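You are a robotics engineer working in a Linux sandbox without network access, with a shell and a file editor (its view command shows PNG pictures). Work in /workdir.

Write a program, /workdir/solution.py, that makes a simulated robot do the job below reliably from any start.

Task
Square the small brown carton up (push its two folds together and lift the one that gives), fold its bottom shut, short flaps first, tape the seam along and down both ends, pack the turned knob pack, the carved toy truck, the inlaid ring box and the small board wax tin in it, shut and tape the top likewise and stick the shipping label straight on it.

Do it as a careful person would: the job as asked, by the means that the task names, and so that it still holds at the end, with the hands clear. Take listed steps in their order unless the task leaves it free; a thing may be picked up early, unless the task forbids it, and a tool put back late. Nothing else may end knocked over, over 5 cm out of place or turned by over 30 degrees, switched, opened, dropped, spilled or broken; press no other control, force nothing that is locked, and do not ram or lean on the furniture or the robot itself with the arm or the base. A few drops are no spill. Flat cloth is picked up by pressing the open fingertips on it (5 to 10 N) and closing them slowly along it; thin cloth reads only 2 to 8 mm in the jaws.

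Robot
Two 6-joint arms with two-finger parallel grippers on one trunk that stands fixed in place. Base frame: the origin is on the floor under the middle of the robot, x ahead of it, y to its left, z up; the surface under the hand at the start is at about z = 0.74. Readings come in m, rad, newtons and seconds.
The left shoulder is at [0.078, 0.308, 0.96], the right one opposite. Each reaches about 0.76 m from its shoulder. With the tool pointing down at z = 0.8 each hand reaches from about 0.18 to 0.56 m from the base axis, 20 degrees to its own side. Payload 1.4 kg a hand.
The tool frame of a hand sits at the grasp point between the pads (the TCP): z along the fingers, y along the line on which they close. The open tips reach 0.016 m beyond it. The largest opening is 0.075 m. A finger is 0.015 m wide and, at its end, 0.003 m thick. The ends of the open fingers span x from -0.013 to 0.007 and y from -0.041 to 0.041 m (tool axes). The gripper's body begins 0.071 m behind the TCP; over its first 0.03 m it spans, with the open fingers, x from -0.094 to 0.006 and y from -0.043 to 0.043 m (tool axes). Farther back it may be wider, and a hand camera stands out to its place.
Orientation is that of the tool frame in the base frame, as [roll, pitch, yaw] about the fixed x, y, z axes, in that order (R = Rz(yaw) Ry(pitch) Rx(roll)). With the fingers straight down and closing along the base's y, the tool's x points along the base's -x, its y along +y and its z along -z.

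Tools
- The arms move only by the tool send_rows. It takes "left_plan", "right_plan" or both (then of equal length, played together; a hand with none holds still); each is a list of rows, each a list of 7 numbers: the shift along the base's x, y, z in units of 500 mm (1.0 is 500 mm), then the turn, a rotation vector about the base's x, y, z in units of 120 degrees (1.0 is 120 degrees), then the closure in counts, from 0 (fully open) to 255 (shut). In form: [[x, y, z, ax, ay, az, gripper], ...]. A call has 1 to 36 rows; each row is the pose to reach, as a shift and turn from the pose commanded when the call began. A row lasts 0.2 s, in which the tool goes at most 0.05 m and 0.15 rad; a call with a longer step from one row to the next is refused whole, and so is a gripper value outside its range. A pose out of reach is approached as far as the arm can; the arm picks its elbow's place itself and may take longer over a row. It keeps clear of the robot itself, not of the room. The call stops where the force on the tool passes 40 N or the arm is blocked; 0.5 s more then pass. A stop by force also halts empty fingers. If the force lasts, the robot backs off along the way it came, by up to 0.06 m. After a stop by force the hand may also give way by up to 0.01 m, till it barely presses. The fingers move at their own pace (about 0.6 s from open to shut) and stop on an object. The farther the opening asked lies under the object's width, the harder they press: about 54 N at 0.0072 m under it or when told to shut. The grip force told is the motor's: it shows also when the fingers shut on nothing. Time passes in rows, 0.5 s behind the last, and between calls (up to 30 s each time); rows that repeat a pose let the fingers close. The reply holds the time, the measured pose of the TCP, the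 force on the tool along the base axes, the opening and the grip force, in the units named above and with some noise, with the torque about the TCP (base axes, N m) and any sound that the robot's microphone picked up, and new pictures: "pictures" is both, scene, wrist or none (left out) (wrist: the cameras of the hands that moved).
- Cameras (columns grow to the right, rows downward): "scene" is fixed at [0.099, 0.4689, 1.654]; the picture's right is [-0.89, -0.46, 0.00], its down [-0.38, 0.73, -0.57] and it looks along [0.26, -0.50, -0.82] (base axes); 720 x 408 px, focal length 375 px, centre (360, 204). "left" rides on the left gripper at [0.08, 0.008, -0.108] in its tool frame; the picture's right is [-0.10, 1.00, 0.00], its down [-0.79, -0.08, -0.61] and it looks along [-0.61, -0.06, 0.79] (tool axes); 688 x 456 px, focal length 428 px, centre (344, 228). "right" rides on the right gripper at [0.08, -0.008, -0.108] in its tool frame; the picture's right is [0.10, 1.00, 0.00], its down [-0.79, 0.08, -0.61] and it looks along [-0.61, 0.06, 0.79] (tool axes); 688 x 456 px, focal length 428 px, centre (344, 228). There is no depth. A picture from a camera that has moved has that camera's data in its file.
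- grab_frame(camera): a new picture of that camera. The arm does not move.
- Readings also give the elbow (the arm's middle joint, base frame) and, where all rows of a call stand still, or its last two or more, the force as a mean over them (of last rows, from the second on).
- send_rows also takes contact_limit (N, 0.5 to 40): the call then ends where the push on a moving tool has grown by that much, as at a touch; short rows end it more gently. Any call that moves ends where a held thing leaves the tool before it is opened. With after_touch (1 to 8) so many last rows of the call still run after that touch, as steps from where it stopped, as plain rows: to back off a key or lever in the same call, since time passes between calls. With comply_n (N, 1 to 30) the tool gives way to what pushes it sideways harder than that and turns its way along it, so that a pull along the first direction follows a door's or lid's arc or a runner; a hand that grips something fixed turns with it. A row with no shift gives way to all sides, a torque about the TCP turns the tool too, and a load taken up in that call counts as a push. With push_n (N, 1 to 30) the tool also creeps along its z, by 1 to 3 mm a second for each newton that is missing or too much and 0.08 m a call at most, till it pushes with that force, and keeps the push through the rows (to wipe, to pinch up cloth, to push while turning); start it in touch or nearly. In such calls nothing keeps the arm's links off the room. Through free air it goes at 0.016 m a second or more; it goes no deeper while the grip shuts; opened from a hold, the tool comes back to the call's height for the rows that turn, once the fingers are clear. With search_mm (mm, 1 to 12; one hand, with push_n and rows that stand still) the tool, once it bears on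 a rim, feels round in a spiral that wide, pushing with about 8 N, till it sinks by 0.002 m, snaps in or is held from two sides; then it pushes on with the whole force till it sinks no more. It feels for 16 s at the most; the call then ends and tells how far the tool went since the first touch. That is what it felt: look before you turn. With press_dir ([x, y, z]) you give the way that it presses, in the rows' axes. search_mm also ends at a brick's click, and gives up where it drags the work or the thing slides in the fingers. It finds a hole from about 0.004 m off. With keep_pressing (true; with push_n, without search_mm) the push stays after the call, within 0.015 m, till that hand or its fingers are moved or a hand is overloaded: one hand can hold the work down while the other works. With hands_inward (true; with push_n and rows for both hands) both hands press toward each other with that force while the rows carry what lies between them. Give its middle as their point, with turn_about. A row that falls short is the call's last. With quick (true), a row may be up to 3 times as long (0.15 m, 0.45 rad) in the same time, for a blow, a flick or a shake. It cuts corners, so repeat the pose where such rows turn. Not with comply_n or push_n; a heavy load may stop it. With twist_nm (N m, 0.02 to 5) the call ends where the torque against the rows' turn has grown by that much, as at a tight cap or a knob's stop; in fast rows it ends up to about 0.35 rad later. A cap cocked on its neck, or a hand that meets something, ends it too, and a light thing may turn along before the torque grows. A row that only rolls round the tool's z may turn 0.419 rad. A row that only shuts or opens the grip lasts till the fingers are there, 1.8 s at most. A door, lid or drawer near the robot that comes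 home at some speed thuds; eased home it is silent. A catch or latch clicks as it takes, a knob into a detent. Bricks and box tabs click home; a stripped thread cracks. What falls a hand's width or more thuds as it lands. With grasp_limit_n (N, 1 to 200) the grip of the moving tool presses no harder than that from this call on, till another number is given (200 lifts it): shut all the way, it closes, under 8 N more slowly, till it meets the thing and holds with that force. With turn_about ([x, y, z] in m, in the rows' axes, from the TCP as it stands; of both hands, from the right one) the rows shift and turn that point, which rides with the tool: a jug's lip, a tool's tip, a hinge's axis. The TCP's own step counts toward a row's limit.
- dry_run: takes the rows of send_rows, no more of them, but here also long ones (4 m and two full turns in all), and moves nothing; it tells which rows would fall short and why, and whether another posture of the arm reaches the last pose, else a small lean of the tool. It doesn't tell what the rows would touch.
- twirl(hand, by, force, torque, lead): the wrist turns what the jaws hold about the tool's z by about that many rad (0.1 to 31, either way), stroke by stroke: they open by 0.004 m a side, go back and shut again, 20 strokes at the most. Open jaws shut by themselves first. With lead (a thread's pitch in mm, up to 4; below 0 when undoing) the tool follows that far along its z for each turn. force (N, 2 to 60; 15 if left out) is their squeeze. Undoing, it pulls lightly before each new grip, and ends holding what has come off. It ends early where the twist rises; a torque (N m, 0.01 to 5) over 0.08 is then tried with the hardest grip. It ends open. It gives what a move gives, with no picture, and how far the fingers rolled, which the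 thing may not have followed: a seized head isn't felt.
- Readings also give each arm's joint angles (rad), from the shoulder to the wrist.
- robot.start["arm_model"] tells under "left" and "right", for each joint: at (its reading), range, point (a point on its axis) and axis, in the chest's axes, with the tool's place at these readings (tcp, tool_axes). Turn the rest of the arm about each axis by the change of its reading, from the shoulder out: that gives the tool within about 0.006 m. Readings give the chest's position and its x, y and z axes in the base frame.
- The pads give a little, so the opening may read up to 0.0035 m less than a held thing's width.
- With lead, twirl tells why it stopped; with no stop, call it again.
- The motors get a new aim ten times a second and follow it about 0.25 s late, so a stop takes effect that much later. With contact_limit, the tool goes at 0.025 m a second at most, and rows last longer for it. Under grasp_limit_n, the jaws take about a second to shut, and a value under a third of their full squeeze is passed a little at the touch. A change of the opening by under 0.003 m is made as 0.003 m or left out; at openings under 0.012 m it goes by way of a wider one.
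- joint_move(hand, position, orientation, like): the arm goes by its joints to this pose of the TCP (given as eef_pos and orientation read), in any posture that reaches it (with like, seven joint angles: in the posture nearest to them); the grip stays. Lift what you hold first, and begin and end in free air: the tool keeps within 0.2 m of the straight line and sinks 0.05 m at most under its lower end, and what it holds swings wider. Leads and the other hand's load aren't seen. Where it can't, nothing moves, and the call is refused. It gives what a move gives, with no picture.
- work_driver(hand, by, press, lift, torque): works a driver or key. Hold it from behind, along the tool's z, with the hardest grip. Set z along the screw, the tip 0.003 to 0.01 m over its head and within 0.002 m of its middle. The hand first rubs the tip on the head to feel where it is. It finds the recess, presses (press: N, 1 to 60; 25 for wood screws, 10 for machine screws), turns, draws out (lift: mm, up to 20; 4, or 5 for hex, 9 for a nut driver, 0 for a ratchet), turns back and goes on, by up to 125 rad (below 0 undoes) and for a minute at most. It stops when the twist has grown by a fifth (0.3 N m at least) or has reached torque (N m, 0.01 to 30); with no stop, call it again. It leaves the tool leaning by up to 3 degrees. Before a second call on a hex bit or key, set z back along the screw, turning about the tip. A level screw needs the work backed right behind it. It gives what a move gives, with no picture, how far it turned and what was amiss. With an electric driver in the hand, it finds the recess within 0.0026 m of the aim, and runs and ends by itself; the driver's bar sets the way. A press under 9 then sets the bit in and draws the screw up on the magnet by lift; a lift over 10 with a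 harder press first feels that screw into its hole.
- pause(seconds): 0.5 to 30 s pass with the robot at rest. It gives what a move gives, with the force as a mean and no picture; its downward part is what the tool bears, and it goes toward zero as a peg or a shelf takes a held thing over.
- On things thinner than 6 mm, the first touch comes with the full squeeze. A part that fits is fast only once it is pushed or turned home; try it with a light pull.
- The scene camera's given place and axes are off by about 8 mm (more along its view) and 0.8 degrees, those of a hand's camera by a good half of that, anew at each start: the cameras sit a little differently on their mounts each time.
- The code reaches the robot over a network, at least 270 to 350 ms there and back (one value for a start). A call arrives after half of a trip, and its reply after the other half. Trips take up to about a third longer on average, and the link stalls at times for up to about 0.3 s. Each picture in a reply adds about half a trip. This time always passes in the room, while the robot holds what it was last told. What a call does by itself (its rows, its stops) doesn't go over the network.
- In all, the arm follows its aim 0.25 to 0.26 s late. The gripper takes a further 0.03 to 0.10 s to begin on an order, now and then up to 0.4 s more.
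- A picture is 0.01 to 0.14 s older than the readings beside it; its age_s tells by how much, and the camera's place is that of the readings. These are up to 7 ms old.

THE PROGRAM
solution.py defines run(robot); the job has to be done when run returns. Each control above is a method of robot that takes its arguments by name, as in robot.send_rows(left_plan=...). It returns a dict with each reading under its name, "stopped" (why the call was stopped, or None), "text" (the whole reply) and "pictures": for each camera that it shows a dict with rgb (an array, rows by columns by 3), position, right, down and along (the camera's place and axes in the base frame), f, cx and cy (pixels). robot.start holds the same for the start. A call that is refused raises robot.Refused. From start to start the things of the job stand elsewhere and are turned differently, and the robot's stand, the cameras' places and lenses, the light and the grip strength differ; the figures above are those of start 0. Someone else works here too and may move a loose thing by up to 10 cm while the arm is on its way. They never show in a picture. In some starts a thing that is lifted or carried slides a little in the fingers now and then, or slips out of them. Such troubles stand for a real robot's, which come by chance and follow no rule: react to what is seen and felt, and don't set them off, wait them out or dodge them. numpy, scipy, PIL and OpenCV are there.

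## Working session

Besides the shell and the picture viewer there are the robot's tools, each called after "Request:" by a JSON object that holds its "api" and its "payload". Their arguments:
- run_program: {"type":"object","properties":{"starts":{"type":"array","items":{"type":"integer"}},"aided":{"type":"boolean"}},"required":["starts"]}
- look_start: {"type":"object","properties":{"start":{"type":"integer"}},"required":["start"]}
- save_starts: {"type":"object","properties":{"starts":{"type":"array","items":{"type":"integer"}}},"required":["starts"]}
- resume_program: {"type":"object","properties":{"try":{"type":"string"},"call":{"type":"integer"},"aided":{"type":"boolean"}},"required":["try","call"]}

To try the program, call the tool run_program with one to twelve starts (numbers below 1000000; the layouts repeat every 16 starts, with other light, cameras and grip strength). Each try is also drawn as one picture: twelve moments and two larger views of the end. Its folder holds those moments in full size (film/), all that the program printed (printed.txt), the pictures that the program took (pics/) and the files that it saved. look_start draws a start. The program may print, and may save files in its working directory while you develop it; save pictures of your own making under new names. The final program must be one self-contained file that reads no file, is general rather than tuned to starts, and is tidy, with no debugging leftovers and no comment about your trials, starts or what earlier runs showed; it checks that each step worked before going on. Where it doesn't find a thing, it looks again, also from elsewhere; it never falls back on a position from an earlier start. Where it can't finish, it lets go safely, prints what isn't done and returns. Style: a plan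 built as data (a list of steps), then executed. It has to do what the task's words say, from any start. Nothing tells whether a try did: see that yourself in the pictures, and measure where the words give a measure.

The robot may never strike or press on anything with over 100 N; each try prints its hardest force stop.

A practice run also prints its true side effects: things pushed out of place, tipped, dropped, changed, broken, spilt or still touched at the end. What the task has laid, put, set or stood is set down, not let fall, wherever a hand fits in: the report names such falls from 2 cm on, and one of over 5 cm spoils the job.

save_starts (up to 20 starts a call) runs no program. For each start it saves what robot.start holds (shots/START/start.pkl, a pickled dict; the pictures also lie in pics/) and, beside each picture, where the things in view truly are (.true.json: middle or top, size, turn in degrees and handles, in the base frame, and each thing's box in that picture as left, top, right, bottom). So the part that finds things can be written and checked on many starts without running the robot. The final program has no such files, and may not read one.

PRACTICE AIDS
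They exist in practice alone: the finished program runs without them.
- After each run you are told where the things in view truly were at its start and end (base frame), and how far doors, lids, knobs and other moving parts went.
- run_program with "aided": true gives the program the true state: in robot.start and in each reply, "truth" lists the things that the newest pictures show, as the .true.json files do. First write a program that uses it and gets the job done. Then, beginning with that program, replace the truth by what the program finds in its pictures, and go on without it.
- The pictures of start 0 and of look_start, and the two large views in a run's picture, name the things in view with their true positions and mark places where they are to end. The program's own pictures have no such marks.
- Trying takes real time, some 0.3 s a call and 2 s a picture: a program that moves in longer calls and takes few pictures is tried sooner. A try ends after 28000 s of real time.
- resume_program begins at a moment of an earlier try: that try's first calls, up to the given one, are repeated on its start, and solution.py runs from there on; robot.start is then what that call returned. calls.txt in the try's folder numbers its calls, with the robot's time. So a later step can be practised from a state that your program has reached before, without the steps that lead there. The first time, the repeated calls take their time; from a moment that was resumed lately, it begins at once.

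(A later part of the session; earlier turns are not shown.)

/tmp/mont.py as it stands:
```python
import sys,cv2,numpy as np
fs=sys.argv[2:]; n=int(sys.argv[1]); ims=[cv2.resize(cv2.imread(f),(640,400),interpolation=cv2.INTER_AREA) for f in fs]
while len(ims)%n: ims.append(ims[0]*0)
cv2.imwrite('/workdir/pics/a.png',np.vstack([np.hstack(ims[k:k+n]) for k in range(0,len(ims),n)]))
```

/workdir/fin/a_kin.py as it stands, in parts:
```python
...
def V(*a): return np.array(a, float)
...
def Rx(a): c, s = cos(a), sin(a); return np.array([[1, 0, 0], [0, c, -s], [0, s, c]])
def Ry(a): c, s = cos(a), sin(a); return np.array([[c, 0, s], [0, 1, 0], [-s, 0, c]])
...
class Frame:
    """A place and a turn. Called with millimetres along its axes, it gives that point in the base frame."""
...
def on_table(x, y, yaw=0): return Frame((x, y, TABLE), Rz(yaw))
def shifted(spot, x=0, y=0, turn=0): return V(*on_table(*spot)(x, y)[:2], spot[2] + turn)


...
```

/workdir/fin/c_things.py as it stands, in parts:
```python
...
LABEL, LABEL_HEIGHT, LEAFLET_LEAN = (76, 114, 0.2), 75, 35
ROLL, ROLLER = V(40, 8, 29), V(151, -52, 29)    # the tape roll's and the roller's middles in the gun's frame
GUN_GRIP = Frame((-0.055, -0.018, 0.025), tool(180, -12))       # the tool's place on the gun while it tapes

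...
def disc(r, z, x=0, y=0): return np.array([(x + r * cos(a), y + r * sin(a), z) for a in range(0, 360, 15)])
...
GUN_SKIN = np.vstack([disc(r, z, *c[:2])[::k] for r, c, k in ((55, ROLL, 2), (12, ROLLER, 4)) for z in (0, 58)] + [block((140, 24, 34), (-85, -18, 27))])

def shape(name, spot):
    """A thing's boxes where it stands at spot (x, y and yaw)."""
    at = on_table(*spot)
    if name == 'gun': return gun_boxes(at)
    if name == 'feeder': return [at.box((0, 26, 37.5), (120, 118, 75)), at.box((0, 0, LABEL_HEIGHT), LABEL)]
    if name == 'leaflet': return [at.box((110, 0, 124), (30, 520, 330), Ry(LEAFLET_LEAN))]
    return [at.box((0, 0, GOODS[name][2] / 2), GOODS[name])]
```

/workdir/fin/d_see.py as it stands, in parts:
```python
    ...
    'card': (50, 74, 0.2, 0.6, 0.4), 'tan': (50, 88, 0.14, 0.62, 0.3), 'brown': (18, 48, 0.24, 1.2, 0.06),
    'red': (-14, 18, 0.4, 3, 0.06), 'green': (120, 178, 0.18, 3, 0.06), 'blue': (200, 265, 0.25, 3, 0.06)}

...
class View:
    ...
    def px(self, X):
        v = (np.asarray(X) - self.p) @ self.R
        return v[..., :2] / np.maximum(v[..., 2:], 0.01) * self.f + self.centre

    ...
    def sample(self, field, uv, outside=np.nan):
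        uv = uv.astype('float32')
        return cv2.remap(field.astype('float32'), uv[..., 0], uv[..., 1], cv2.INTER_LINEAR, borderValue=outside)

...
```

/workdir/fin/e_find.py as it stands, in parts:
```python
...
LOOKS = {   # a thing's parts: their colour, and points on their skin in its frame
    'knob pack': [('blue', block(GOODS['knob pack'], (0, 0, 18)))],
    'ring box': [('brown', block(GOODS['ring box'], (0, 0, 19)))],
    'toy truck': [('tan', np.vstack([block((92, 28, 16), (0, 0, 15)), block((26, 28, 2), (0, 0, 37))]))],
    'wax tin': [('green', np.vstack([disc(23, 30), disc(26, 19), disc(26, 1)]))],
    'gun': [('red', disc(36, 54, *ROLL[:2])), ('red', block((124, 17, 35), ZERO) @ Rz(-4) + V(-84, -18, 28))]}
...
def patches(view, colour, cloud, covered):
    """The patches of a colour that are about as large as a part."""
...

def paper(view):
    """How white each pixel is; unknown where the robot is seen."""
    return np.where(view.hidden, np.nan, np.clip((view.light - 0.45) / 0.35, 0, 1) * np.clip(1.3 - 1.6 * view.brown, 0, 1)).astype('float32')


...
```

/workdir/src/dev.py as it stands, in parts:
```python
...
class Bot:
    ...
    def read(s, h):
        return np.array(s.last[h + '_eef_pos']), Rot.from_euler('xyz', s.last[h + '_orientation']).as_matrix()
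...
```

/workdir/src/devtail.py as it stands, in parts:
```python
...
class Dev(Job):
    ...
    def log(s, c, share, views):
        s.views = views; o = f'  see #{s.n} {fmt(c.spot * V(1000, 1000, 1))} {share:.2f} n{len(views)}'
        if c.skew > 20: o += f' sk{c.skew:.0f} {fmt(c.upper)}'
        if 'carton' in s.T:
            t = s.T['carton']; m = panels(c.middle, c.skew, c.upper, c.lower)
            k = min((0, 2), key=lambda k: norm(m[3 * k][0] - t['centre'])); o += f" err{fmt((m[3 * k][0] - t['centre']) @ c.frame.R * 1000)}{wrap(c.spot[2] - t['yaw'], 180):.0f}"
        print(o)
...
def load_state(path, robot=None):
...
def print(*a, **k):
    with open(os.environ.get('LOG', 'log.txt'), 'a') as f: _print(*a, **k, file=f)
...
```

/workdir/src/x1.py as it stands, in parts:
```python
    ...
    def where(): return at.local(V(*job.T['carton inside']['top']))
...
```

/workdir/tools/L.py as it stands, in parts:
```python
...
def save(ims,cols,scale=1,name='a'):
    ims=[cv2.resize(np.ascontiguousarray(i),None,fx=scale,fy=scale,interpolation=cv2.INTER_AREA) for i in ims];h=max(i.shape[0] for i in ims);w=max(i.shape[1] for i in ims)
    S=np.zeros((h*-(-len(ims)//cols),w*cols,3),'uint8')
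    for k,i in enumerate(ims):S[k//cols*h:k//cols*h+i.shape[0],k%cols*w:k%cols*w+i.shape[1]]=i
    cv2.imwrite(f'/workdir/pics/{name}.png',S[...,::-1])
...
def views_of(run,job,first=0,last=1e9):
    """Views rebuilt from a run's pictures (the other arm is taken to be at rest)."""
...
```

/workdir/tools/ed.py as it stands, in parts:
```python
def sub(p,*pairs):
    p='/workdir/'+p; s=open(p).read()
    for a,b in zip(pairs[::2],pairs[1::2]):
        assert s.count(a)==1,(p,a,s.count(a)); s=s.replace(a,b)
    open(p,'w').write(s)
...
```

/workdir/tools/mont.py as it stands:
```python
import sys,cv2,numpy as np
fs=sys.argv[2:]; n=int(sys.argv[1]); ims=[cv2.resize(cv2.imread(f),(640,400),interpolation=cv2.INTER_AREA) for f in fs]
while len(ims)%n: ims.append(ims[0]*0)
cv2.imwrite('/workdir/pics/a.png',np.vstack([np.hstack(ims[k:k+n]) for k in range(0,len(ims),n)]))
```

```bash
cd /workdir; python3 - <<'E'
from PIL import Image, ImageDraw
fs=['runs/101_start62/peek.png','runs/101_start61/peek.png','runs/101_start72/peek.png','runs/102_start77/peek.png','runs/100_start52/peek.png','runs/101_start70/peek.png']
ims=[Image.open(f).convert('RGB').crop((0,0,688,228)) for f in fs]
M=Image.new('RGB',(688*2,228*((len(ims)+1)//2)))
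for k,(im,f) in enumerate(zip(ims,fs)):
    ImageDraw.Draw(im).text((4,210),f.split('/')[1],fill=(255,255,0)); M.paste(im,(688*(k%2),228*(k//2)))
M.save('pics/b.png')
E
ls runs/103_start109/pics/*.png | sed -n '/2[6-9][0-9]_/p' | tr '\n' ' '; ls runs/102_start73/pics/*.png | tail -24 | tr '\n' ' '; python3 tools/mont.py 3 $(ls runs/103_start109/pics/*right.png | tail -9 | head -6) $(ls runs/102_start73/pics/*right.png | tail -9 | head -6)
```

```text
runs/103_start109/pics/269_right.png runs/103_start109/pics/286_left.png runs/103_start109/pics/288_left.png runs/103_start109/pics/290_right.png runs/103_start109/pics/293_right.png runs/103_start109/pics/294_scene.png runs/103_start109/pics/298_right.png runs/102_start73/pics/731_right.png runs/102_start73/pics/733_right.png runs/102_start73/pics/735_right.png runs/102_start73/pics/738_right.png runs/102_start73/pics/740_right.png runs/102_start73/pics/743_right.png runs/102_start73/pics/748_left.png runs/102_start73/pics/750_left.png runs/102_start73/pics/752_right.png runs/102_start73/pics/754_right.png runs/102_start73/pics/755_scene.png runs/102_start73/pics/758_right.png runs/102_start73/pics/760_scene.png runs/102_start73/pics/762_right.png runs/102_start73/pics/764_right.png runs/102_start73/pics/766_right.png runs/102_start73/pics/768_right.png runs/102_start73/pics/770_right.png runs/102_start73/pics/772_right.png runs/102_start73/pics/777_left.png runs/102_start73/pics/779_left.png runs/102_start73/pics/781_right.png runs/102_start73/pics/783_right.png runs/102_start73/pics/784_scene.png 
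```

View /workdir/pics/b.png

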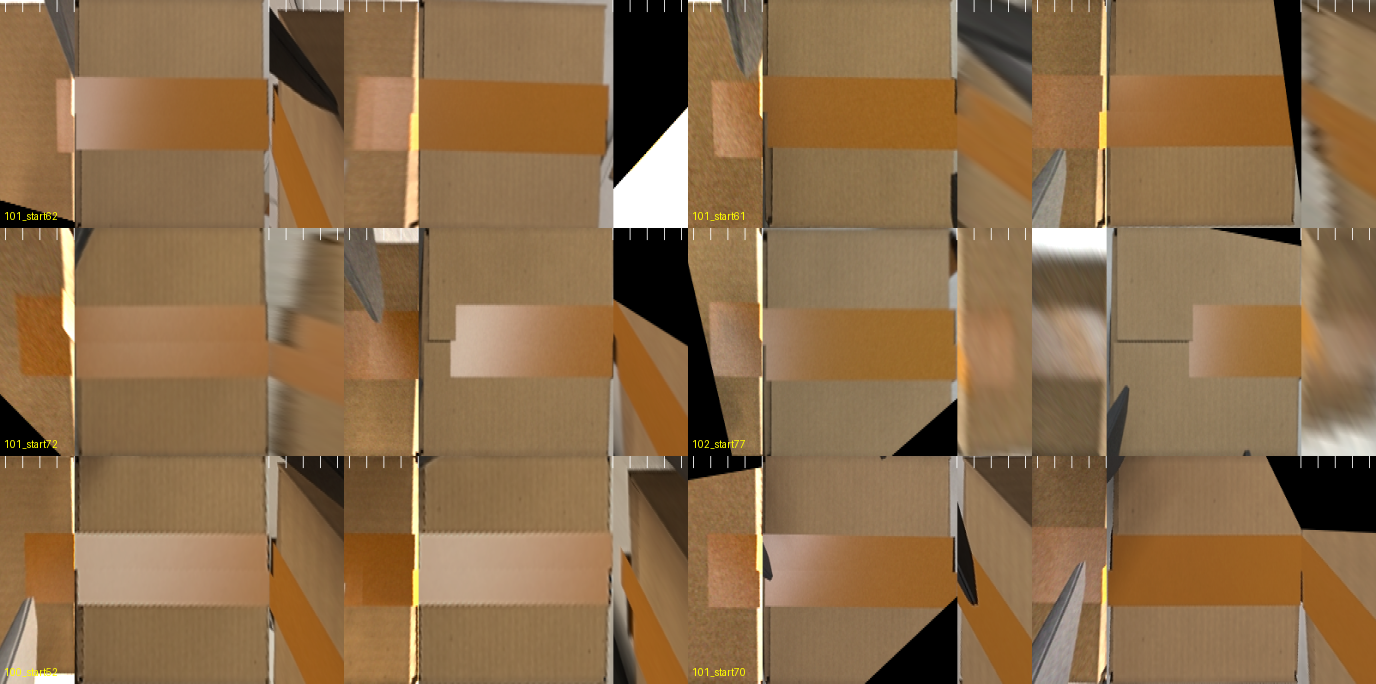

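View /workdir/pics/a.png

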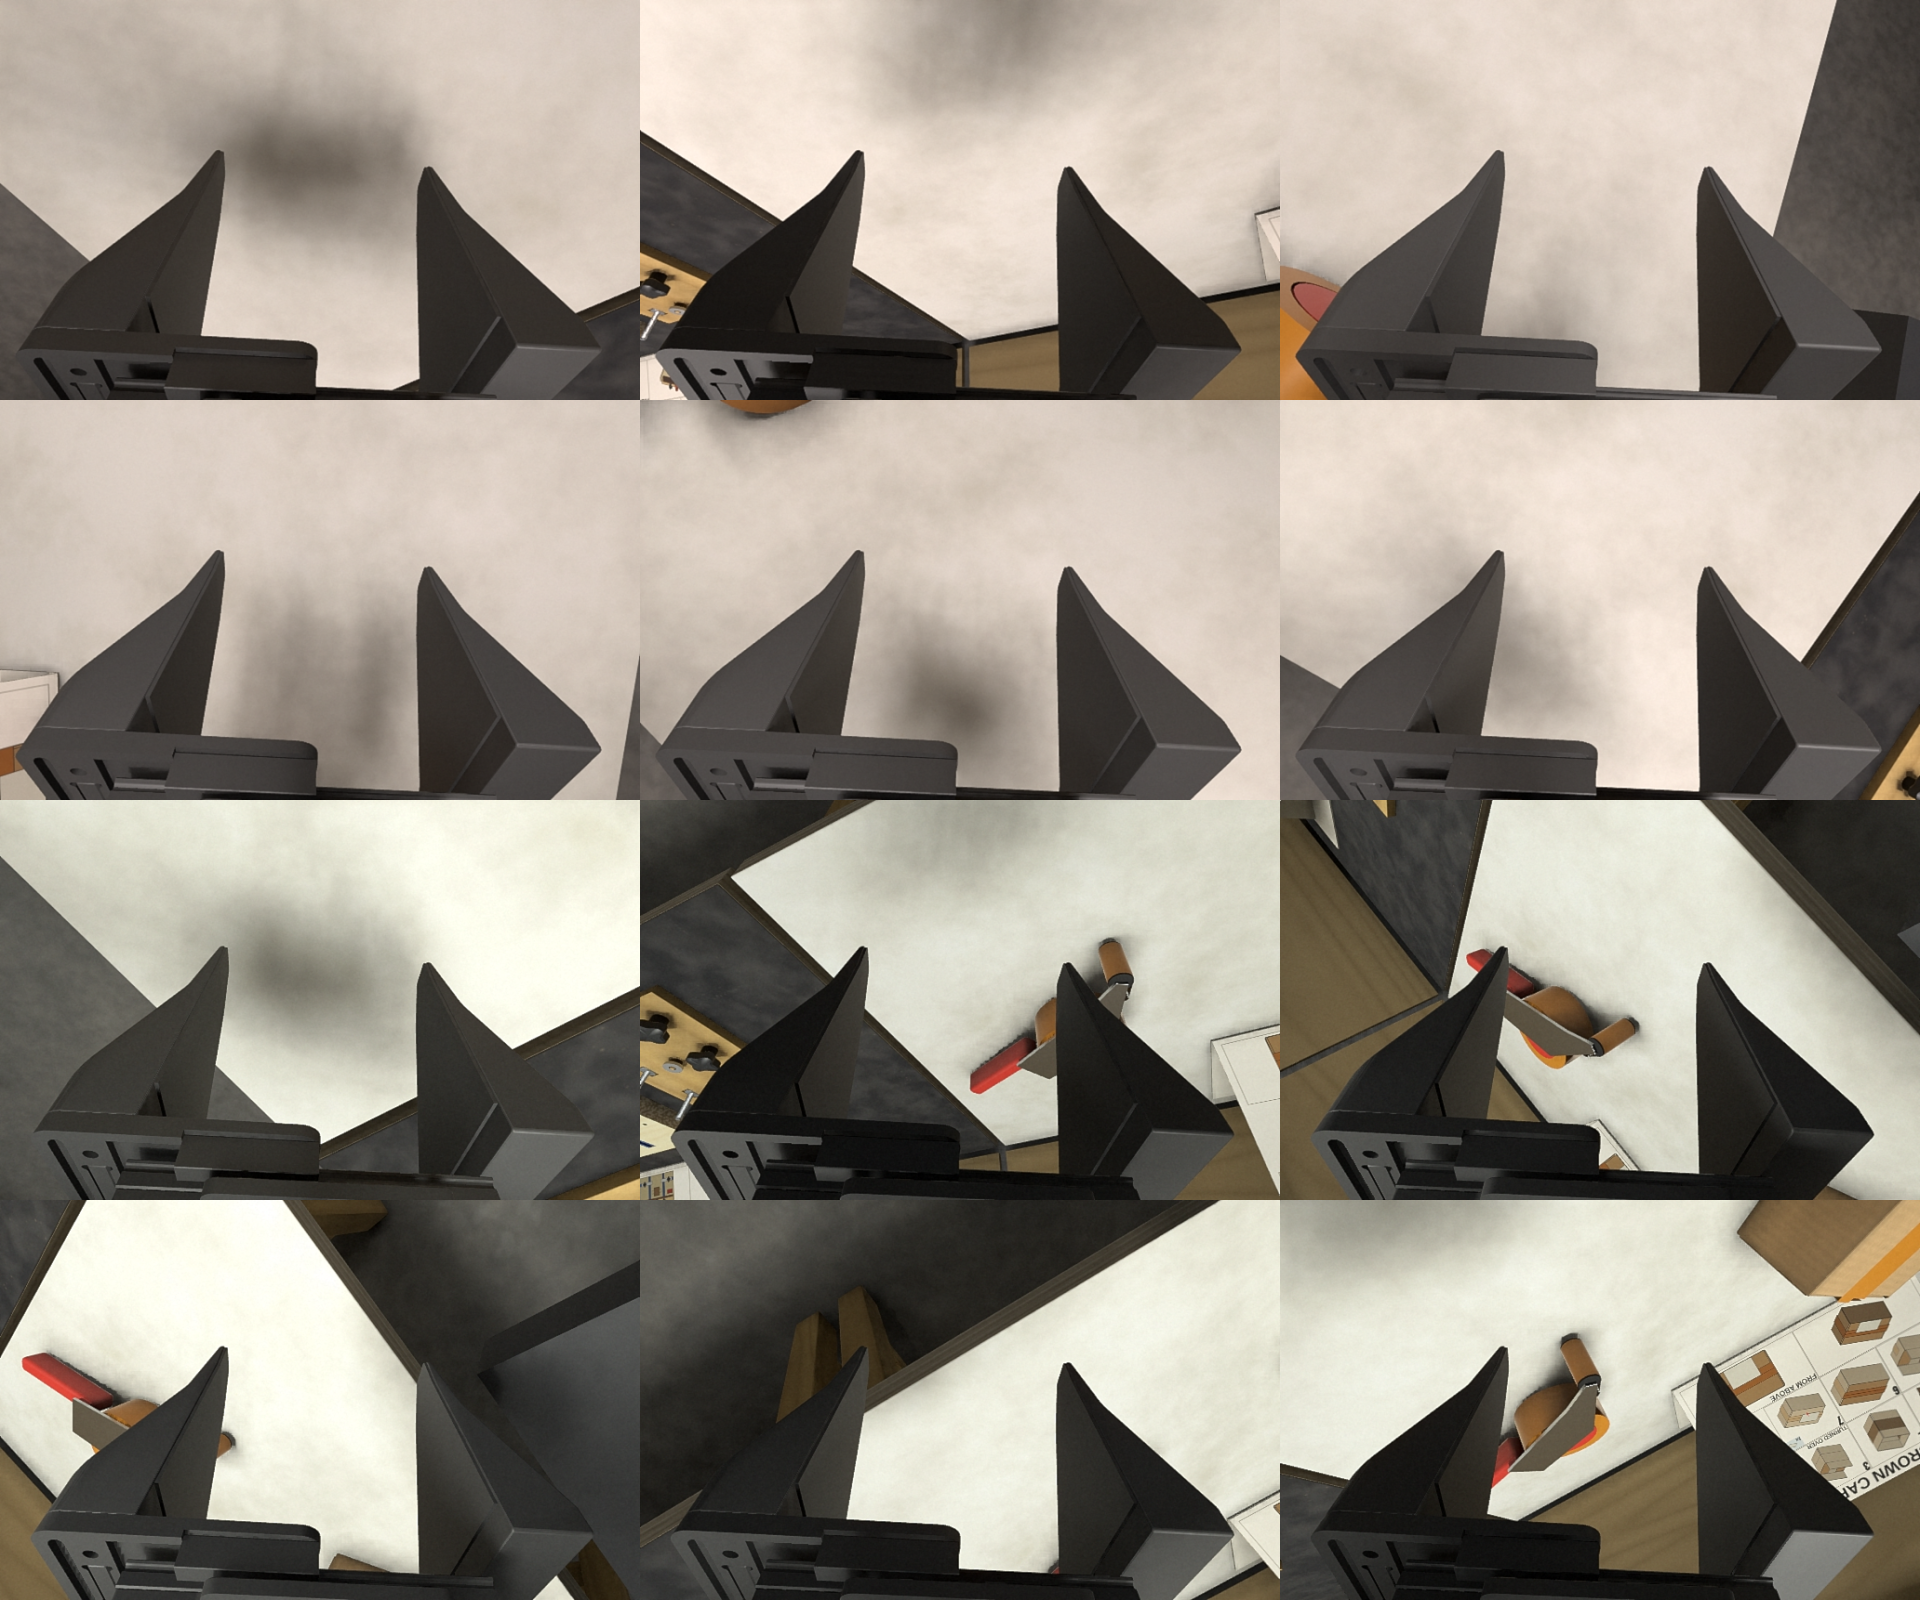

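```bash
cd /workdir; python3 - <<'E'
import glob,re
for f in sorted(glob.glob('runs/10[0-3]_*/log.txt')):
    L=open(f).read().split('\n'); n=0
    for i,l in enumerate(L):
        if l.startswith('  Taping'):
            out=[]
            for m in L[i+1:i+40]:
                if m.startswith('  tape') or 'TROUBLE' in m: break
                r=re.search(r' r\[(-?\d+) (-?\d+) (-?\d+)\] F\[(\S+) (\S+) (\S+)\]',m)
                h=re.search(r'heard: (.*)',m)
                hs=''.join(w.strip()[0].upper() for w in h.group(1).split(',')) if h else ''
                if r and abs(int(r.group(2)))<30 and int(r.group(3))<240: out.append((*map(int,r.groups()),hs))
            if len(out)<8 or out[0][2]>100: continue
            k=next(k for k,o in enumerate(out) if o[0]<0)
            fm=lambda o:f'{o[0]},{o[1]},{o[2]}({o[3]},{o[4]},{o[5]}){o[6]}'
            print(f[5:].split('/')[0].replace('start',''),*l.split()[1:3],*[fm(out[j]) for j in (0,1,k-1,k,k+1,k+2,k+3)])
E
grep -n "STIFF\|DRAG" fin/a_kin.py
```

```text
100_45 83 41.97 124,4,53(-6,-1,1)R 124,4,79(-6,-2,1)R 59,-3,112(0,0,-5)R -96,-6,112(3,3,-9)RR -131,1,82(1,1,0)SR -113,-5,87(6,2,-1)R -114,-2,49(4,-1,2)RSR
100_47 82 40.21 115,-1,51(-5,1,-1) 115,-2,77(-5,0,1) 52,-1,114(0,0,-5) -98,-8,113(0,1,-6) -135,-1,87(0,0,0) -123,-3,86(5,0,0) -124,0,52(5,0,0)
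100_47 81 40.00 119,-2,52(-6,0,2)R 119,-1,81(-6,-1,3)R 56,-6,112(-1,0,-5)R -95,-8,112(1,2,-7)RRR -133,0,88(1,1,-1)R -119,-6,88(7,3,-2)R -119,0,55(6,1,-2)R
100_49 83 40.31 118,0,53(-5,-1,3)R 118,2,83(-6,-1,4)R 53,-6,112(-1,1,-3)R -100,-10,110(2,3,-7)RRR -134,1,88(0,1,0) -120,-2,90(5,1,1)R -120,2,55(4,0,1)R
100_50 83 40.20 118,2,55(-5,0,-1)R 118,2,82(-5,-1,1)R 55,-5,110(0,0,-5)R -97,-9,110(0,1,-5)RRRR -137,2,83(1,1,0) -121,0,89(6,1,-1)R -121,3,53(5,-1,0)R
100_52 83 39.98 117,0,52(-5,0,-1)R 116,1,83(-5,-1,0)SR 57,-1,117(0,0,-6)R -96,-7,115(-1,0,-5)RRR -138,0,88(0,1,0)R -121,-2,92(6,1,-1)R -122,1,59(6,0,-1)R
100_53 82 41.01 121,2,54(-5,-1,0)R 121,3,82(-6,-1,1)R 62,-2,113(-1,0,-5)R -93,-7,111(-2,-2,-4)RRR -131,0,85(1,1,0)R -118,1,88(6,0,0)R -119,3,53(5,-1,0)R
100_55 83 40.24 119,2,52(-5,-1,0)R 119,1,83(-5,-1,1)R 53,-4,112(0,0,-6)R -96,-6,113(0,0,-5)RRR -134,1,85(0,0,1) -117,-4,87(5,0,0)R -118,-1,55(5,0,0)R
100_56 83 40.74 116,-2,55(-5,2,0)R 116,-2,80(-5,0,1)R 52,-9,111(-1,1,-6)R -99,-10,111(1,2,-6)RRR -136,-1,87(1,2,-1) -120,-3,88(6,1,-1)R -122,0,55(6,1,-2)R
100_57 83 40.52 121,2,52(-5,-1,0)R 120,4,82(-5,-2,1)R 56,-5,109(0,0,-5)R -94,-9,109(0,0,-5)RRRR -132,1,81(0,0,0) -114,-4,84(6,1,-1)R -116,1,47(5,-2,0)RSR
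100_59 83 40.04 122,1,56(-5,1,-1)R 121,2,83(-6,-1,1)R 61,-4,113(0,0,-6)R -90,-9,113(0,0,-5)RRRR -131,1,86(1,0,0) -120,4,90(6,0,-1)R -120,4,55(5,-1,-1)R
101_58 84 40.21 119,-1,52(-5,0,0)R 119,0,81(-5,-1,1)R 52,-6,109(0,0,-4)R -99,-9,108(0,1,-5)RRR -135,-1,82(1,1,0) -115,-5,84(6,1,-1)R -115,-4,51(6,1,-1)R
101_60 83 40.53 126,0,56(-6,0,1)R 126,2,84(-6,-1,2)R 58,-8,110(0,1,-5)R -90,-9,113(3,4,-8)RRR -126,-1,88(1,2,-1) -110,-3,91(8,3,-3)R -110,-2,57(7,2,-2)R
101_61 83 44.38 122,0,52(-5,0,0)R 121,1,82(-5,0,0)SR 60,-2,117(0,1,-6) -97,-7,114(2,2,-7)RRR -132,-1,87(1,1,0) -117,-4,91(8,4,-2)R -118,-2,54(5,0,1)R
101_62 82 40.95 121,5,54(-5,0,-2)R 121,5,82(-5,-1,-1)R 54,-2,109(0,0,-7)R -94,-3,112(-5,-6,0)RRR -129,0,86(-2,-3,3) -116,1,87(2,-4,3)R -116,2,51(3,-4,3)R
101_64 83 40.35 120,-1,53(-5,1,-1)R 120,1,81(-5,-1,1)R 58,-4,113(0,1,-6)R -94,-9,111(-1,1,-4)RRR -134,2,85(0,0,1)R -119,1,90(5,0,0)R -119,2,54(5,0,0)R
101_67 83 43.47 122,0,55(-5,1,-1)R 121,1,84(-5,-1,1)R 56,-6,110(0,0,-5)R -92,-6,111(-1,-1,-4)RRRR -131,0,84(0,0,1)R -115,-1,87(6,1,-1)R -116,0,52(5,0,0)R
101_69 82 40.18 117,0,51(-5,0,0)R 116,0,80(-5,-1,1)R 53,-4,111(0,-1,-5)R -101,-9,109(0,0,-5)RRR -137,0,82(1,1,0)R -122,0,84(6,1,-1)R -123,2,50(6,0,0)R
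101_70 83 41.06 121,-2,53(-5,2,-2)R 121,1,83(-5,-1,1)SR 63,0,118(0,0,-6)R -88,-5,118(-2,-2,-5)RRR -131,0,92(0,0,1) -120,-3,91(7,2,0)R -121,1,58(6,0,0)R
101_71 82 40.54 119,2,54(-5,0,0)R 120,2,83(-5,-1,1)R 57,-3,115(0,1,-6)R -95,-7,115(0,0,-5)RRR -132,0,88(0,0,1)R -120,-2,90(6,1,0)R -120,0,56(5,0,1)R
101_72 84 40.87 122,2,52(-5,-1,0)RSR 122,2,83(-5,-1,1)SR 61,-1,115(0,0,-6)R -91,-6,114(-1,0,-5)RRR -130,1,88(0,0,0) -114,-3,89(6,1,0)SR -116,-2,54(6,1,-1)R
102_63 84 40.45 121,1,53(-5,0,0)R 121,1,81(-6,-1,1)R 56,-3,113(0,0,-6)R -94,-5,114(-1,0,-5)RRR -130,-1,87(0,0,1)R -117,-5,87(6,2,-1)R -117,0,52(5,-1,1)RSR
102_73 83 40.00 119,1,53(-5,0,-1)R 118,1,82(-5,-1,0)R 52,-7,109(0,0,-5)R -99,-9,108(0,0,-4)RS -135,-1,82(1,1,0) -117,-4,86(5,1,0)R -118,-1,51(5,-1,0)R
102_74 84 40.67 123,2,53(-6,-1,0)R 123,2,81(-6,-1,1)R 54,-8,108(0,0,-5)R -92,-8,110(0,0,-5)RRRR -131,1,82(1,0,0) -112,-5,85(5,1,0)R -113,-1,50(5,0,0)R
102_76 84 40.08 122,4,55(-5,-1,0)R 122,4,84(-6,-2,1)R 61,-4,113(0,0,-6) -92,-6,115(-1,-1,-5)S -128,-1,90(0,0,0) -117,-1,91(6,1,0)R -118,1,55(5,0,0)R
102_76 84 40.07 125,2,54(-6,-1,0)R 125,2,84(-6,-1,0)R 58,-7,108(0,1,-6)RR -90,-7,112(-1,0,-5)RRR -126,-1,83(0,0,1) -111,-4,87(6,1,-1)R -112,-1,53(5,0,0)R
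102_77 83 41.85 122,0,50(-6,-1,0)R 121,2,81(-6,-1,1)SR 62,-3,113(0,0,-6)R -97,-7,109(1,1,-7)RR -133,0,80(2,2,-1)S -117,-3,84(8,3,-3)R -117,-1,46(5,-1,0)RSR
102_77 84 42.11 122,0,51(-5,0,0)R 122,2,80(-6,-1,1)SR 65,2,120(0,0,-6) -94,-6,113(0,0,-6)RRR -130,-1,86(0,1,1)R -119,-2,87(6,1,0)R -120,1,50(6,0,0)RSR
102_78 83 40.37 119,0,54(-5,1,0)R 119,2,83(-5,-1,1)R 56,-3,112(0,0,-5)R -96,-9,111(0,1,-5)RRR -134,0,83(0,0,1) -118,-2,85(6,0,0)R -118,-1,51(5,-1,0)RSR
102_88 84 40.18 121,2,55(-5,0,0)R 121,3,80(-5,-2,1)R 58,-3,112(0,0,-5)R -92,-6,112(-1,-1,-5)RRR -133,1,83(0,0,1) -114,-6,87(7,2,-2)R -115,-1,52(5,-1,0)R
102_91 83 40.83 122,5,53(-6,-1,0)R 121,5,83(-6,-2,1)R 59,-3,112(-1,-1,-5)R -97,-7,110(1,1,-6)RRR -134,3,82(1,1,-1) -117,3,89(6,0,-1)R -117,3,51(6,0,-2)R
103_100 81 40.09 118,1,52(-5,0,-1)R 118,1,81(-5,-1,1)R 54,-5,110(0,0,-5)R -96,-8,111(-1,0,-4)RRR -133,-1,85(0,1,0) -117,-3,87(6,1,-1)R -118,0,54(5,0,0)R
103_101 82 40.42 121,2,53(-5,0,0)R 121,2,83(-5,-1,1)R 55,-5,109(0,0,-6)R -93,-9,109(-1,-1,-4)RRRR -132,0,82(0,1,0)R -119,-1,83(6,1,-1)R -120,3,49(5,-1,0)R
103_102 84 40.87 125,1,54(-6,0,0)R 125,1,83(-6,0,0)R 63,-5,112(0,1,-5) -93,-5,114(0,0,-5)RRR -129,-1,87(0,1,1) -114,-2,92(6,2,0)R -115,-1,54(5,0,1)R
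103_103 83 42.16 118,2,51(-5,-1,1)R 117,3,80(-5,-2,1)R 54,-2,113(0,0,-6) -96,-7,112(-2,-1,-4)RRR -135,0,85(0,0,1) -118,-1,87(5,-1,1)R -120,0,50(5,-1,0)RSR
103_107 83 40.90 123,1,55(-5,0,-1)R 122,3,84(-6,-1,0)R 62,-3,113(-1,0,-5)R -93,-7,112(-1,0,-5)RRRR -131,2,86(1,1,-1) -116,2,93(7,2,-3)R -117,3,57(7,1,-2)R
103_115 84 44.55 121,2,53(-5,0,-1) 121,2,81(-5,-1,1) 54,-6,108(0,0,-5) -96,-9,109(0,0,-4)RRR -129,-2,81(0,0,1) -115,-2,86(5,0,0)R -115,0,50(4,-1,1)
103_66 82 40.00 125,3,53(-5,-1,0)R 125,3,82(-6,-2,1)R 63,-5,110(0,0,-6)R -91,-10,110(1,1,-6)RRR -130,1,84(1,1,0) -112,-1,90(6,1,-1)R -112,1,53(5,0,-1)R
103_96 81 40.46 119,2,51(-5,0,0)R 118,3,81(-5,-1,1)R 53,-4,110(0,0,-5)R -96,-8,110(-1,-1,-4)RRRR -135,1,83(0,0,1) -118,-1,86(5,0,0)R -119,1,51(4,-1,0)R
103_97 83 40.50 118,-1,52(-5,1,-1)R 118,1,81(-5,-1,0)R 52,-5,111(0,0,-5)R -97,-7,109(-1,-1,-4)RRR -135,0,81(-1,-1,2) -119,-3,83(5,0,1)R -119,-1,49(4,-1,1)R
103_98 83 40.00 125,1,54(-6,0,0)R 125,1,83(-6,-1,1)R 63,-4,113(0,0,-6)R -88,-7,113(-1,-1,-5)RRR -128,1,86(0,0,0)R -116,2,89(6,0,-1)R -116,4,53(5,-1,0)R
103_99 84 42.91 120,1,54(-5,0,0)R 121,1,84(-6,-1,1)R 54,-6,110(0,0,-5) -93,-7,112(0,0,-5)RRRR -134,0,85(1,2,-1)R -116,-3,88(6,1,0)R -115,0,51(5,0,-1)RSR
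103:STIFF = V(65, 65, 65, 12, 10, 10)               # N m per rad by which a joint trails its aim
104:DRAG = V(4.5, 10, 8.5, 7.5, 6, 7) / 1000        # rad by which friction holds a joint back
```

```bash
cd /workdir; cat fin/k_pack.py | sed -n 30,120p; grep -n "job.find\|self.find\|holding" fin/*.py; grep -n "class Frame" -A22 fin/a_kin.py; grep -n "^def tool" -A6 fin/a_kin.py; grep -n "^def on_table\|^def shifted\|^def skin\|^def wrap" -A4 fin/a_kin.py; cat tools/ed.py; grep -n "def laid_on" -A8 fin/*.py
```

```text
    room, takes = job.room(name), grips(name, SLOTS[name][3:4], held_at(name))
    return lambda spot: min(((awkwardness(room, 'right', name, spot, grip), 'right', grip) for grip in takes), key=lambda t: t[0])


def hand_over(job, name):
    """Moves a thing to where the right hand can take it for its slot: first between the arms, then to the right."""
    def move(about, further): return best_move(job, name, free_spots(job, name, about, range(-180, 180, 30)), further)

    def direct():
        take = packing_take(job, name)
        return lambda spot: take(spot)[0]

    def by_right():
        at_once, room = direct(), job.room(name)
        return lambda spot: min(at_once(spot), 2.5 + min(awkwardness(room, 'right', name, spot, grip) for grip in grips(name, (10, 30))))

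    middle = V(max(0.28, job.near + 0.05), 0.12)
    if by_right()(job.spots[name]) > 4.5 and move(middle, by_right())[0] > 5.5:
        clear_away(job, on_table(*middle).origin + np.vstack([disc(r, 20) for r in (20, 50)]) / 1000, [other for other in GOODS if other != name])
    for about, further in ((middle, by_right), (V(0.33, -0.2), direct)):
        cost = further()(job.spots[name])
        if cost > 4.5 or (cost > 2.2 and move(about, further())[0] < cost - 1.2): carry(job, name, lambda: move(about, further()))


def lower_in(job, name, hand):
    """Lowers the thing in a hand into its slot and lets it go. Where it meets something, it tries beside that."""
    arm, outward = job.arms[hand], np.sign(V(*SLOTS[name][:2], 0))
    def way(*step): return in_slot(job.carton, name, *step)

    for aside in outward * V((0, 0, 0), (3, 6, 0), (5, -6, 0)):
        job.move({hand: way(None, OVER_FLAPS, aside)}, step=20, hold=1); job.settle(hand)
        job.move({hand: way(None, INSIDE, aside)}, step=12, hold=1); job.settle(hand)
        job.move({hand: [way(None, BESIDE, aside), way(None, 3, aside)]}, step=6, hold=1)
        job.log_text(f'{name} miss {fmt(job.carton.frame.local(arm.pose(ZERO)[0]) - job.carton.frame.local(way(None, 3, aside).p))}')
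        if arm.pose(ZERO)[0][2] < way(None, 15).p[2] or not arm.holds(): break
    arm.release()
    job.move({hand: way(None, -2, aside)}, step=4, hold=1)
    job.move({hand: way(min(arm.gap + 9, 75), 0, aside)}, hold=3)
    job.move({hand: [way(None, BESIDE, aside), way(None, INSIDE, aside), way(None, OVER_FLAPS)]}, step=14)


def fell_in(job, name):
    """Looks for a thing that has slipped out of the hand, and tells whether it lies in the carton."""
    def off_opening(): return outside(job.carton.frame.local(on_table(*job.spots[name]).origin)[:2], V(LENGTH, WIDTH) / 2)
    try:
        job.find(name)
    except Trouble:
        if off_opening() < 60: return True
        raise
    return off_opening() < 0


def pack(job, name):
    def choose():
        hand_over(job, name)
        return packing_take(job, name)(job.spots[name])

    for _ in range(4):
        bring_back(job)
        hand, _ = pick(job, name, choose)
        kept = bring(job, name, hand, in_slot(job.carton, name, None, OVER_FLAPS))
        if kept: lower_in(job, name, hand)
        if kept or fell_in(job, name):
            del job.spots[name]
            return job.see_carton(hand)
    raise Trouble(f'the {name} keeps slipping')
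fin/g_job.py:31:        self.holding = {}                       # by hand: the thing in it, the grip, and the spot that it was taken from
fin/h_carry.py:43:            if job.find(name) > 0.01: continue
fin/h_carry.py:50:        if sought: job.find(name)
fin/h_carry.py:59:            job.holding[hand] = name, grip, job.spots[name]
fin/h_carry.py:100:    name, grip, spot = job.holding[hand]
fin/h_carry.py:101:    if not put(job, name, hand, grip, spot): job.find(name)
fin/h_carry.py:108:        job.find(name)
fin/h_carry.py:189:        job.find('gun')
fin/k_pack.py:75:        job.find(name)
52:class Frame:
53-    """A place and a turn. Called with millimetres along its axes, it gives that point in the base frame."""
54-
55-    def __init__(self, origin, R): self.origin, self.R = V(*origin), R
56-    def __call__(self, x=0, y=0, z=0): return self.origin + self.R @ V(x, y, z) / 1000
57-    def along(self, x=0, y=0, z=0): return self.R @ V(x, y, z)
58-    def local(self, p): return (p - self.origin) @ self.R * 1000
59-    def box(self, middle, size, turn=LEVEL): return self(*middle), self.R @ turn, V(*size) / 2000
60-    def spot(self): return V(*self.origin[:2], heading(self.R[:, 0]))
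61-
62-
63-def on_table(x, y, yaw=0): return Frame((x, y, TABLE), Rz(yaw))
64-def shifted(spot, x=0, y=0, turn=0): return V(*on_table(*spot)(x, y)[:2], spot[2] + turn)
65-
66-
67-def corners(boxes):
68-    """The eight corners of each box. A box is its middle, its axes and its half sizes."""
69-    return np.array([c + (SIGNS * h) @ A.T for c, A, h in boxes])
70-
71-
72-def outside(X, half):
73-    """The signed distance of points from a box about the origin."""
74-    d = np.abs(X) - half
117:def tool(az=0, tilt=0, roll=0):
118-    """The tool leaning by tilt from straight down so that it points towards az, then rolled."""
119-    return Rz(az) @ Ry(-tilt) @ DOWN @ Rz(roll)
120-
121-
122-def chain(hand, q):
123-    """The tool's place and turn, and a point on each joint's axis with that axis."""
39:def wrap(a, period=360): return (a + period / 2) % period - period / 2
40-def Rx(a): c, s = cos(a), sin(a); return np.array([[1, 0, 0], [0, c, -s], [0, s, c]])
41-def Ry(a): c, s = cos(a), sin(a); return np.array([[c, 0, s], [0, 1, 0], [-s, 0, c]])
42-def Rz(a): c, s = cos(a), sin(a); return np.array([[c, -s, 0], [s, c, 0], [0, 0, 1]])
43-
--
63:def on_table(x, y, yaw=0): return Frame((x, y, TABLE), Rz(yaw))
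64:def shifted(spot, x=0, y=0, turn=0): return V(*on_table(*spot)(x, y)[:2], spot[2] + turn)
65-
66-
67-def corners(boxes):
68-    """The eight corners of each box. A box is its middle, its axes and its half sizes."""
--
85:def skin(boxes, gap=0.025):
86-    """Points along the edges of boxes."""
87-    return np.vstack([np.linspace(C[i], C[j], int(norm(C[i] - C[j]) / gap) + 2) for C in corners(boxes) for i, j in EDGES])
88-
89-
def sub(p,*pairs):
    p='/workdir/'+p; s=open(p).read()
    for a,b in zip(pairs[::2],pairs[1::2]):
        assert s.count(a)==1,(p,a,s.count(a)); s=s.replace(a,b)
    open(p,'w').write(s)
def cut(p,start,end,new):
    p='/workdir/'+p; s=open(p).read(); i=s.index(start); j=s.index(end,i) if end else len(s)
    open(p,'w').write(s[:i]+new+s[j:])
fin/d_see.py:177:def laid_on(view, field, X):
fin/d_see.py-178-    """A field of a view at the points X; nan where those are not seen."""
fin/d_see.py-179-    return np.where((X - view.p) @ view.R[:, 2] > 0.05, view.sample(np.where(view.hidden, np.nan, field), view.px(X)), np.nan)
fin/d_see.py-180-
fin/d_see.py-181-
fin/d_see.py-182-def votes(views, field, X=GRID):
fin/d_see.py-183-    """The mean of a field, less a half, over the views that see the points X."""
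fin/d_see.py-184-    laid = np.array([laid_on(v, field(v), X) for v in views])
fin/d_see.py-185-    return (np.nansum(laid - 0.5, 0) / np.maximum(np.isfinite(laid).sum(0), 1)).astype('float32')
```

```bash
cd /workdir; cat > /tmp/e1.py <<'E'
exec(open('/workdir/tools/ed.py').read())
sub('fin/c_things.py',
"ROLL, ROLLER = V(40, 8, 29), V(151, -52, 29)    # the tape roll's and the roller's middles in the gun's frame\n",
"ROLL, ROLLER, HANDLE = V(40, 8, 29), V(151, -52, 29), V(-75, -18, 25)       # the middles of these parts in the gun's frame\n"
"GUN_RESTS = {0: 0, 90: -7, -90: -19, 180: 0}    # how the gun can lie: its roll about the handle, 0 on its plate, and its pitch then\n",
"def shape(name, spot):",
'''def rolled_gun(spot, roll, pitch):
    """The gun's frame where it touches the table, rolled and pitched about its handle from how it would lie at spot."""
    at, R = on_table(*spot), Ry(pitch) @ Rx(roll)
    return Frame(at(*(HANDLE - R @ HANDLE)[:2], -(GUN_SKIN @ R[2]).min()), at.R @ R)


def shape(name, spot):''')
sub('fin/e_find.py',
"def paper(view):",
'''def fallen_gun(views):
    """The gun's spot and roll, however it lies, or None: where its red and orange parts best fall on those colours in the views."""
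    handle = LOOKS['gun'][1][1]
    parts = (np.vstack([np.linspace(a, b, 12) for a, b in zip(handle[:4], handle[4:])]) * 0.85 + handle.mean(0) * 0.15,
             np.vstack([disc(r, z, *c[:2])[::k] for r, c, k in ((45, ROLL, 2), (5, ROLLER, 6)) for z in (10, 29, 48)]))
    fields = [(v, k, np.where(v.hidden, np.nan, cv2.blur(v.colour(colour).astype('float32'), (3, 3))))
              for v in views for k, colour in enumerate(('red', 'orange'))]

    def best_near(spot, roll, step):
        at, shifts = rolled_gun(spot, roll, GUN_RESTS[roll]), np.mgrid[-3:4, -3:4, :1].reshape(3, -1).T * step
        seen = np.hstack([v.sample(field, v.px(at.origin + parts[k] @ at.R.T / 1000 + shifts[:, None])) for v, k, field in fields])
        scores = np.nansum(seen - 0.45, 1)
        return scores.max(), spot + shifts[scores.argmax()], roll

    seeds = []
    for patch in (patch for view in views for patch in patches(view, 'red', handle, [])):
        if all(norm(patch.at - seed) > 0.04 for seed in seeds): seeds.append(patch.at)
    fits = [best_near(shifted(V(*seed[:2], yaw), *-HANDLE[:2]), roll, 0.012)
            for seed, roll, yaw in itertools.product(seeds, GUN_RESTS, range(0, 360, 12))]
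    fits = [best_near(shifted(shifted(spot, *HANDLE[:2], turn), *-HANDLE[:2]), roll, 0.004)
            for _, spot, roll in sorted(fits, key=lambda fit: -fit[0])[:8] for turn in range(-8, 9, 2)]
    score, *lie = max(fits, key=lambda fit: fit[0], default=[0])
    return lie if score > 8 else None


def paper(view):''')
sub('fin/d_see.py', "'red': (-14, 18, 0.4, 3, 0.06), ", "'red': (-14, 18, 0.4, 3, 0.06), 'orange': (-14, 80, 0.65, 3, 0.06), ")
E
python3 /tmp/e1.py; grep -n "^SIGNS" fin/a_kin.py; cat > /tmp/g1.py <<'E'
exec(open('/workdir/tools/L.py').read())
import time
ims=[]
for run,sets in (('103_start109',((285,295),(296,330),(400,421),(421,421))),('102_start73',((762,772),(777,784),(784,784))),('103_start99',((3,20),))):
    import os
    job=load_state(f'runs/{run}/'+('fail.pkl' if os.path.exists(f'runs/{run}/fail.pkl') else 's1.pkl'))
    for a,b in sets:
        vs=views_of(run,job,a,b); t=time.time(); r=fallen_gun(vs); print(run,a,b,len(vs),r,f'{time.time()-t:.1f}s')
        if r:
            at=rolled_gun(r[0],r[1],GUN_RESTS[r[1]])
            def seen(v):
                uv=v.px(at.origin+GUN_SKIN@at.R.T/1000); ok=(uv>0).all(1)&(uv<v.rgb.shape[1::-1]).all(1); return (~v.hidden[uv[ok,1].astype(int),uv[ok,0].astype(int)]).sum()
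            for v in sorted(vs,key=lambda v:-seen(v))[:2]:
                im=v.rgb.copy(); uv=v.px(at.origin+GUN_SKIN@at.R.T/1000)
                for u in uv: cv2.circle(im,tuple(map(int,u)),1,(255,0,255),-1)
                c=uv.mean(0).astype(int); im=cv2.copyMakeBorder(im,150,150,150,150,0)[c[1]:c[1]+300,c[0]:c[0]+300]
                if im.shape[:2]==(300,300): ims.append(im)
save(ims,5)
E
python3 /tmp/g1.py
```

```text
48:SIGNS = np.array(list(itertools.product((-1, 1), repeat=3)), float)
103_start109 285 295 5 [array([  0.51993705,  -0.33526632, 164.        ]), -90] 0.6s
103_start109 296 330 14 None 0.8s
103_start109 400 421 9 None 0.5s
103_start109 421 421 1 [array([  0.51378053,  -0.32948692, 162.        ]), -90] 0.1s
102_start73 762 772 6 None 0.3s
102_start73 777 784 5 None 0.4s
102_start73 784 784 1 [array([  0.69311748,  -0.70862761, 298.        ]), 0] 0.1s
103_start99 3 20 7 [array([  0.36081364,  -0.57641466, 336.        ]), 0] 0.6s
```

View /workdir/pics/a.png

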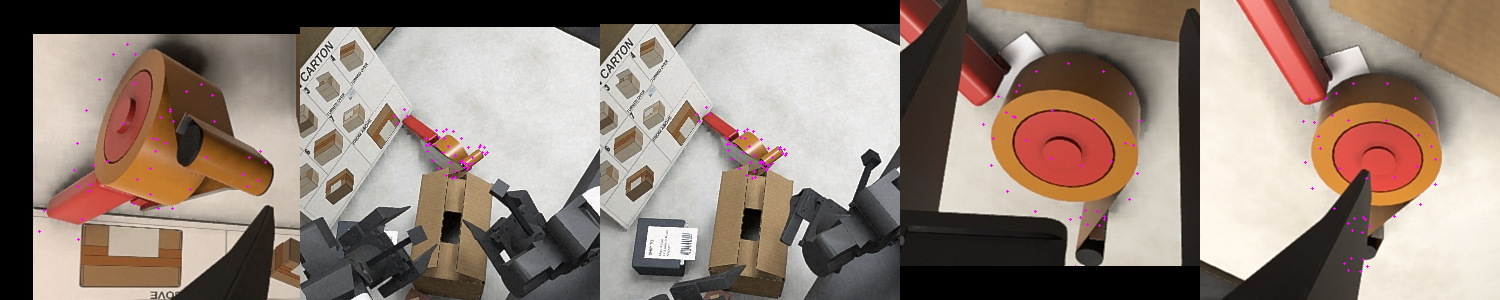

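```bash
cd /workdir; cat > /tmp/g2.py <<'E'
exec(open('/workdir/tools/L.py').read())
ims=[]
for run,ns in (('103_start109',(293,294,288)),('102_start73',(764,766,768,772,784,783))):
    job=load_state(f'runs/{run}/fail.pkl')
    for n in ns:
        v=views_of(run,job,n,n)[0]; im=v.rgb.copy()
        im[v.colour('orange')]=(0,255,0); im[v.colour('red')]=(0,0,255); im[v.hidden]//=3
        ims.append(im)
save(ims,3,0.7)
E
python3 /tmp/g2.py
```

```text
(no output)
```

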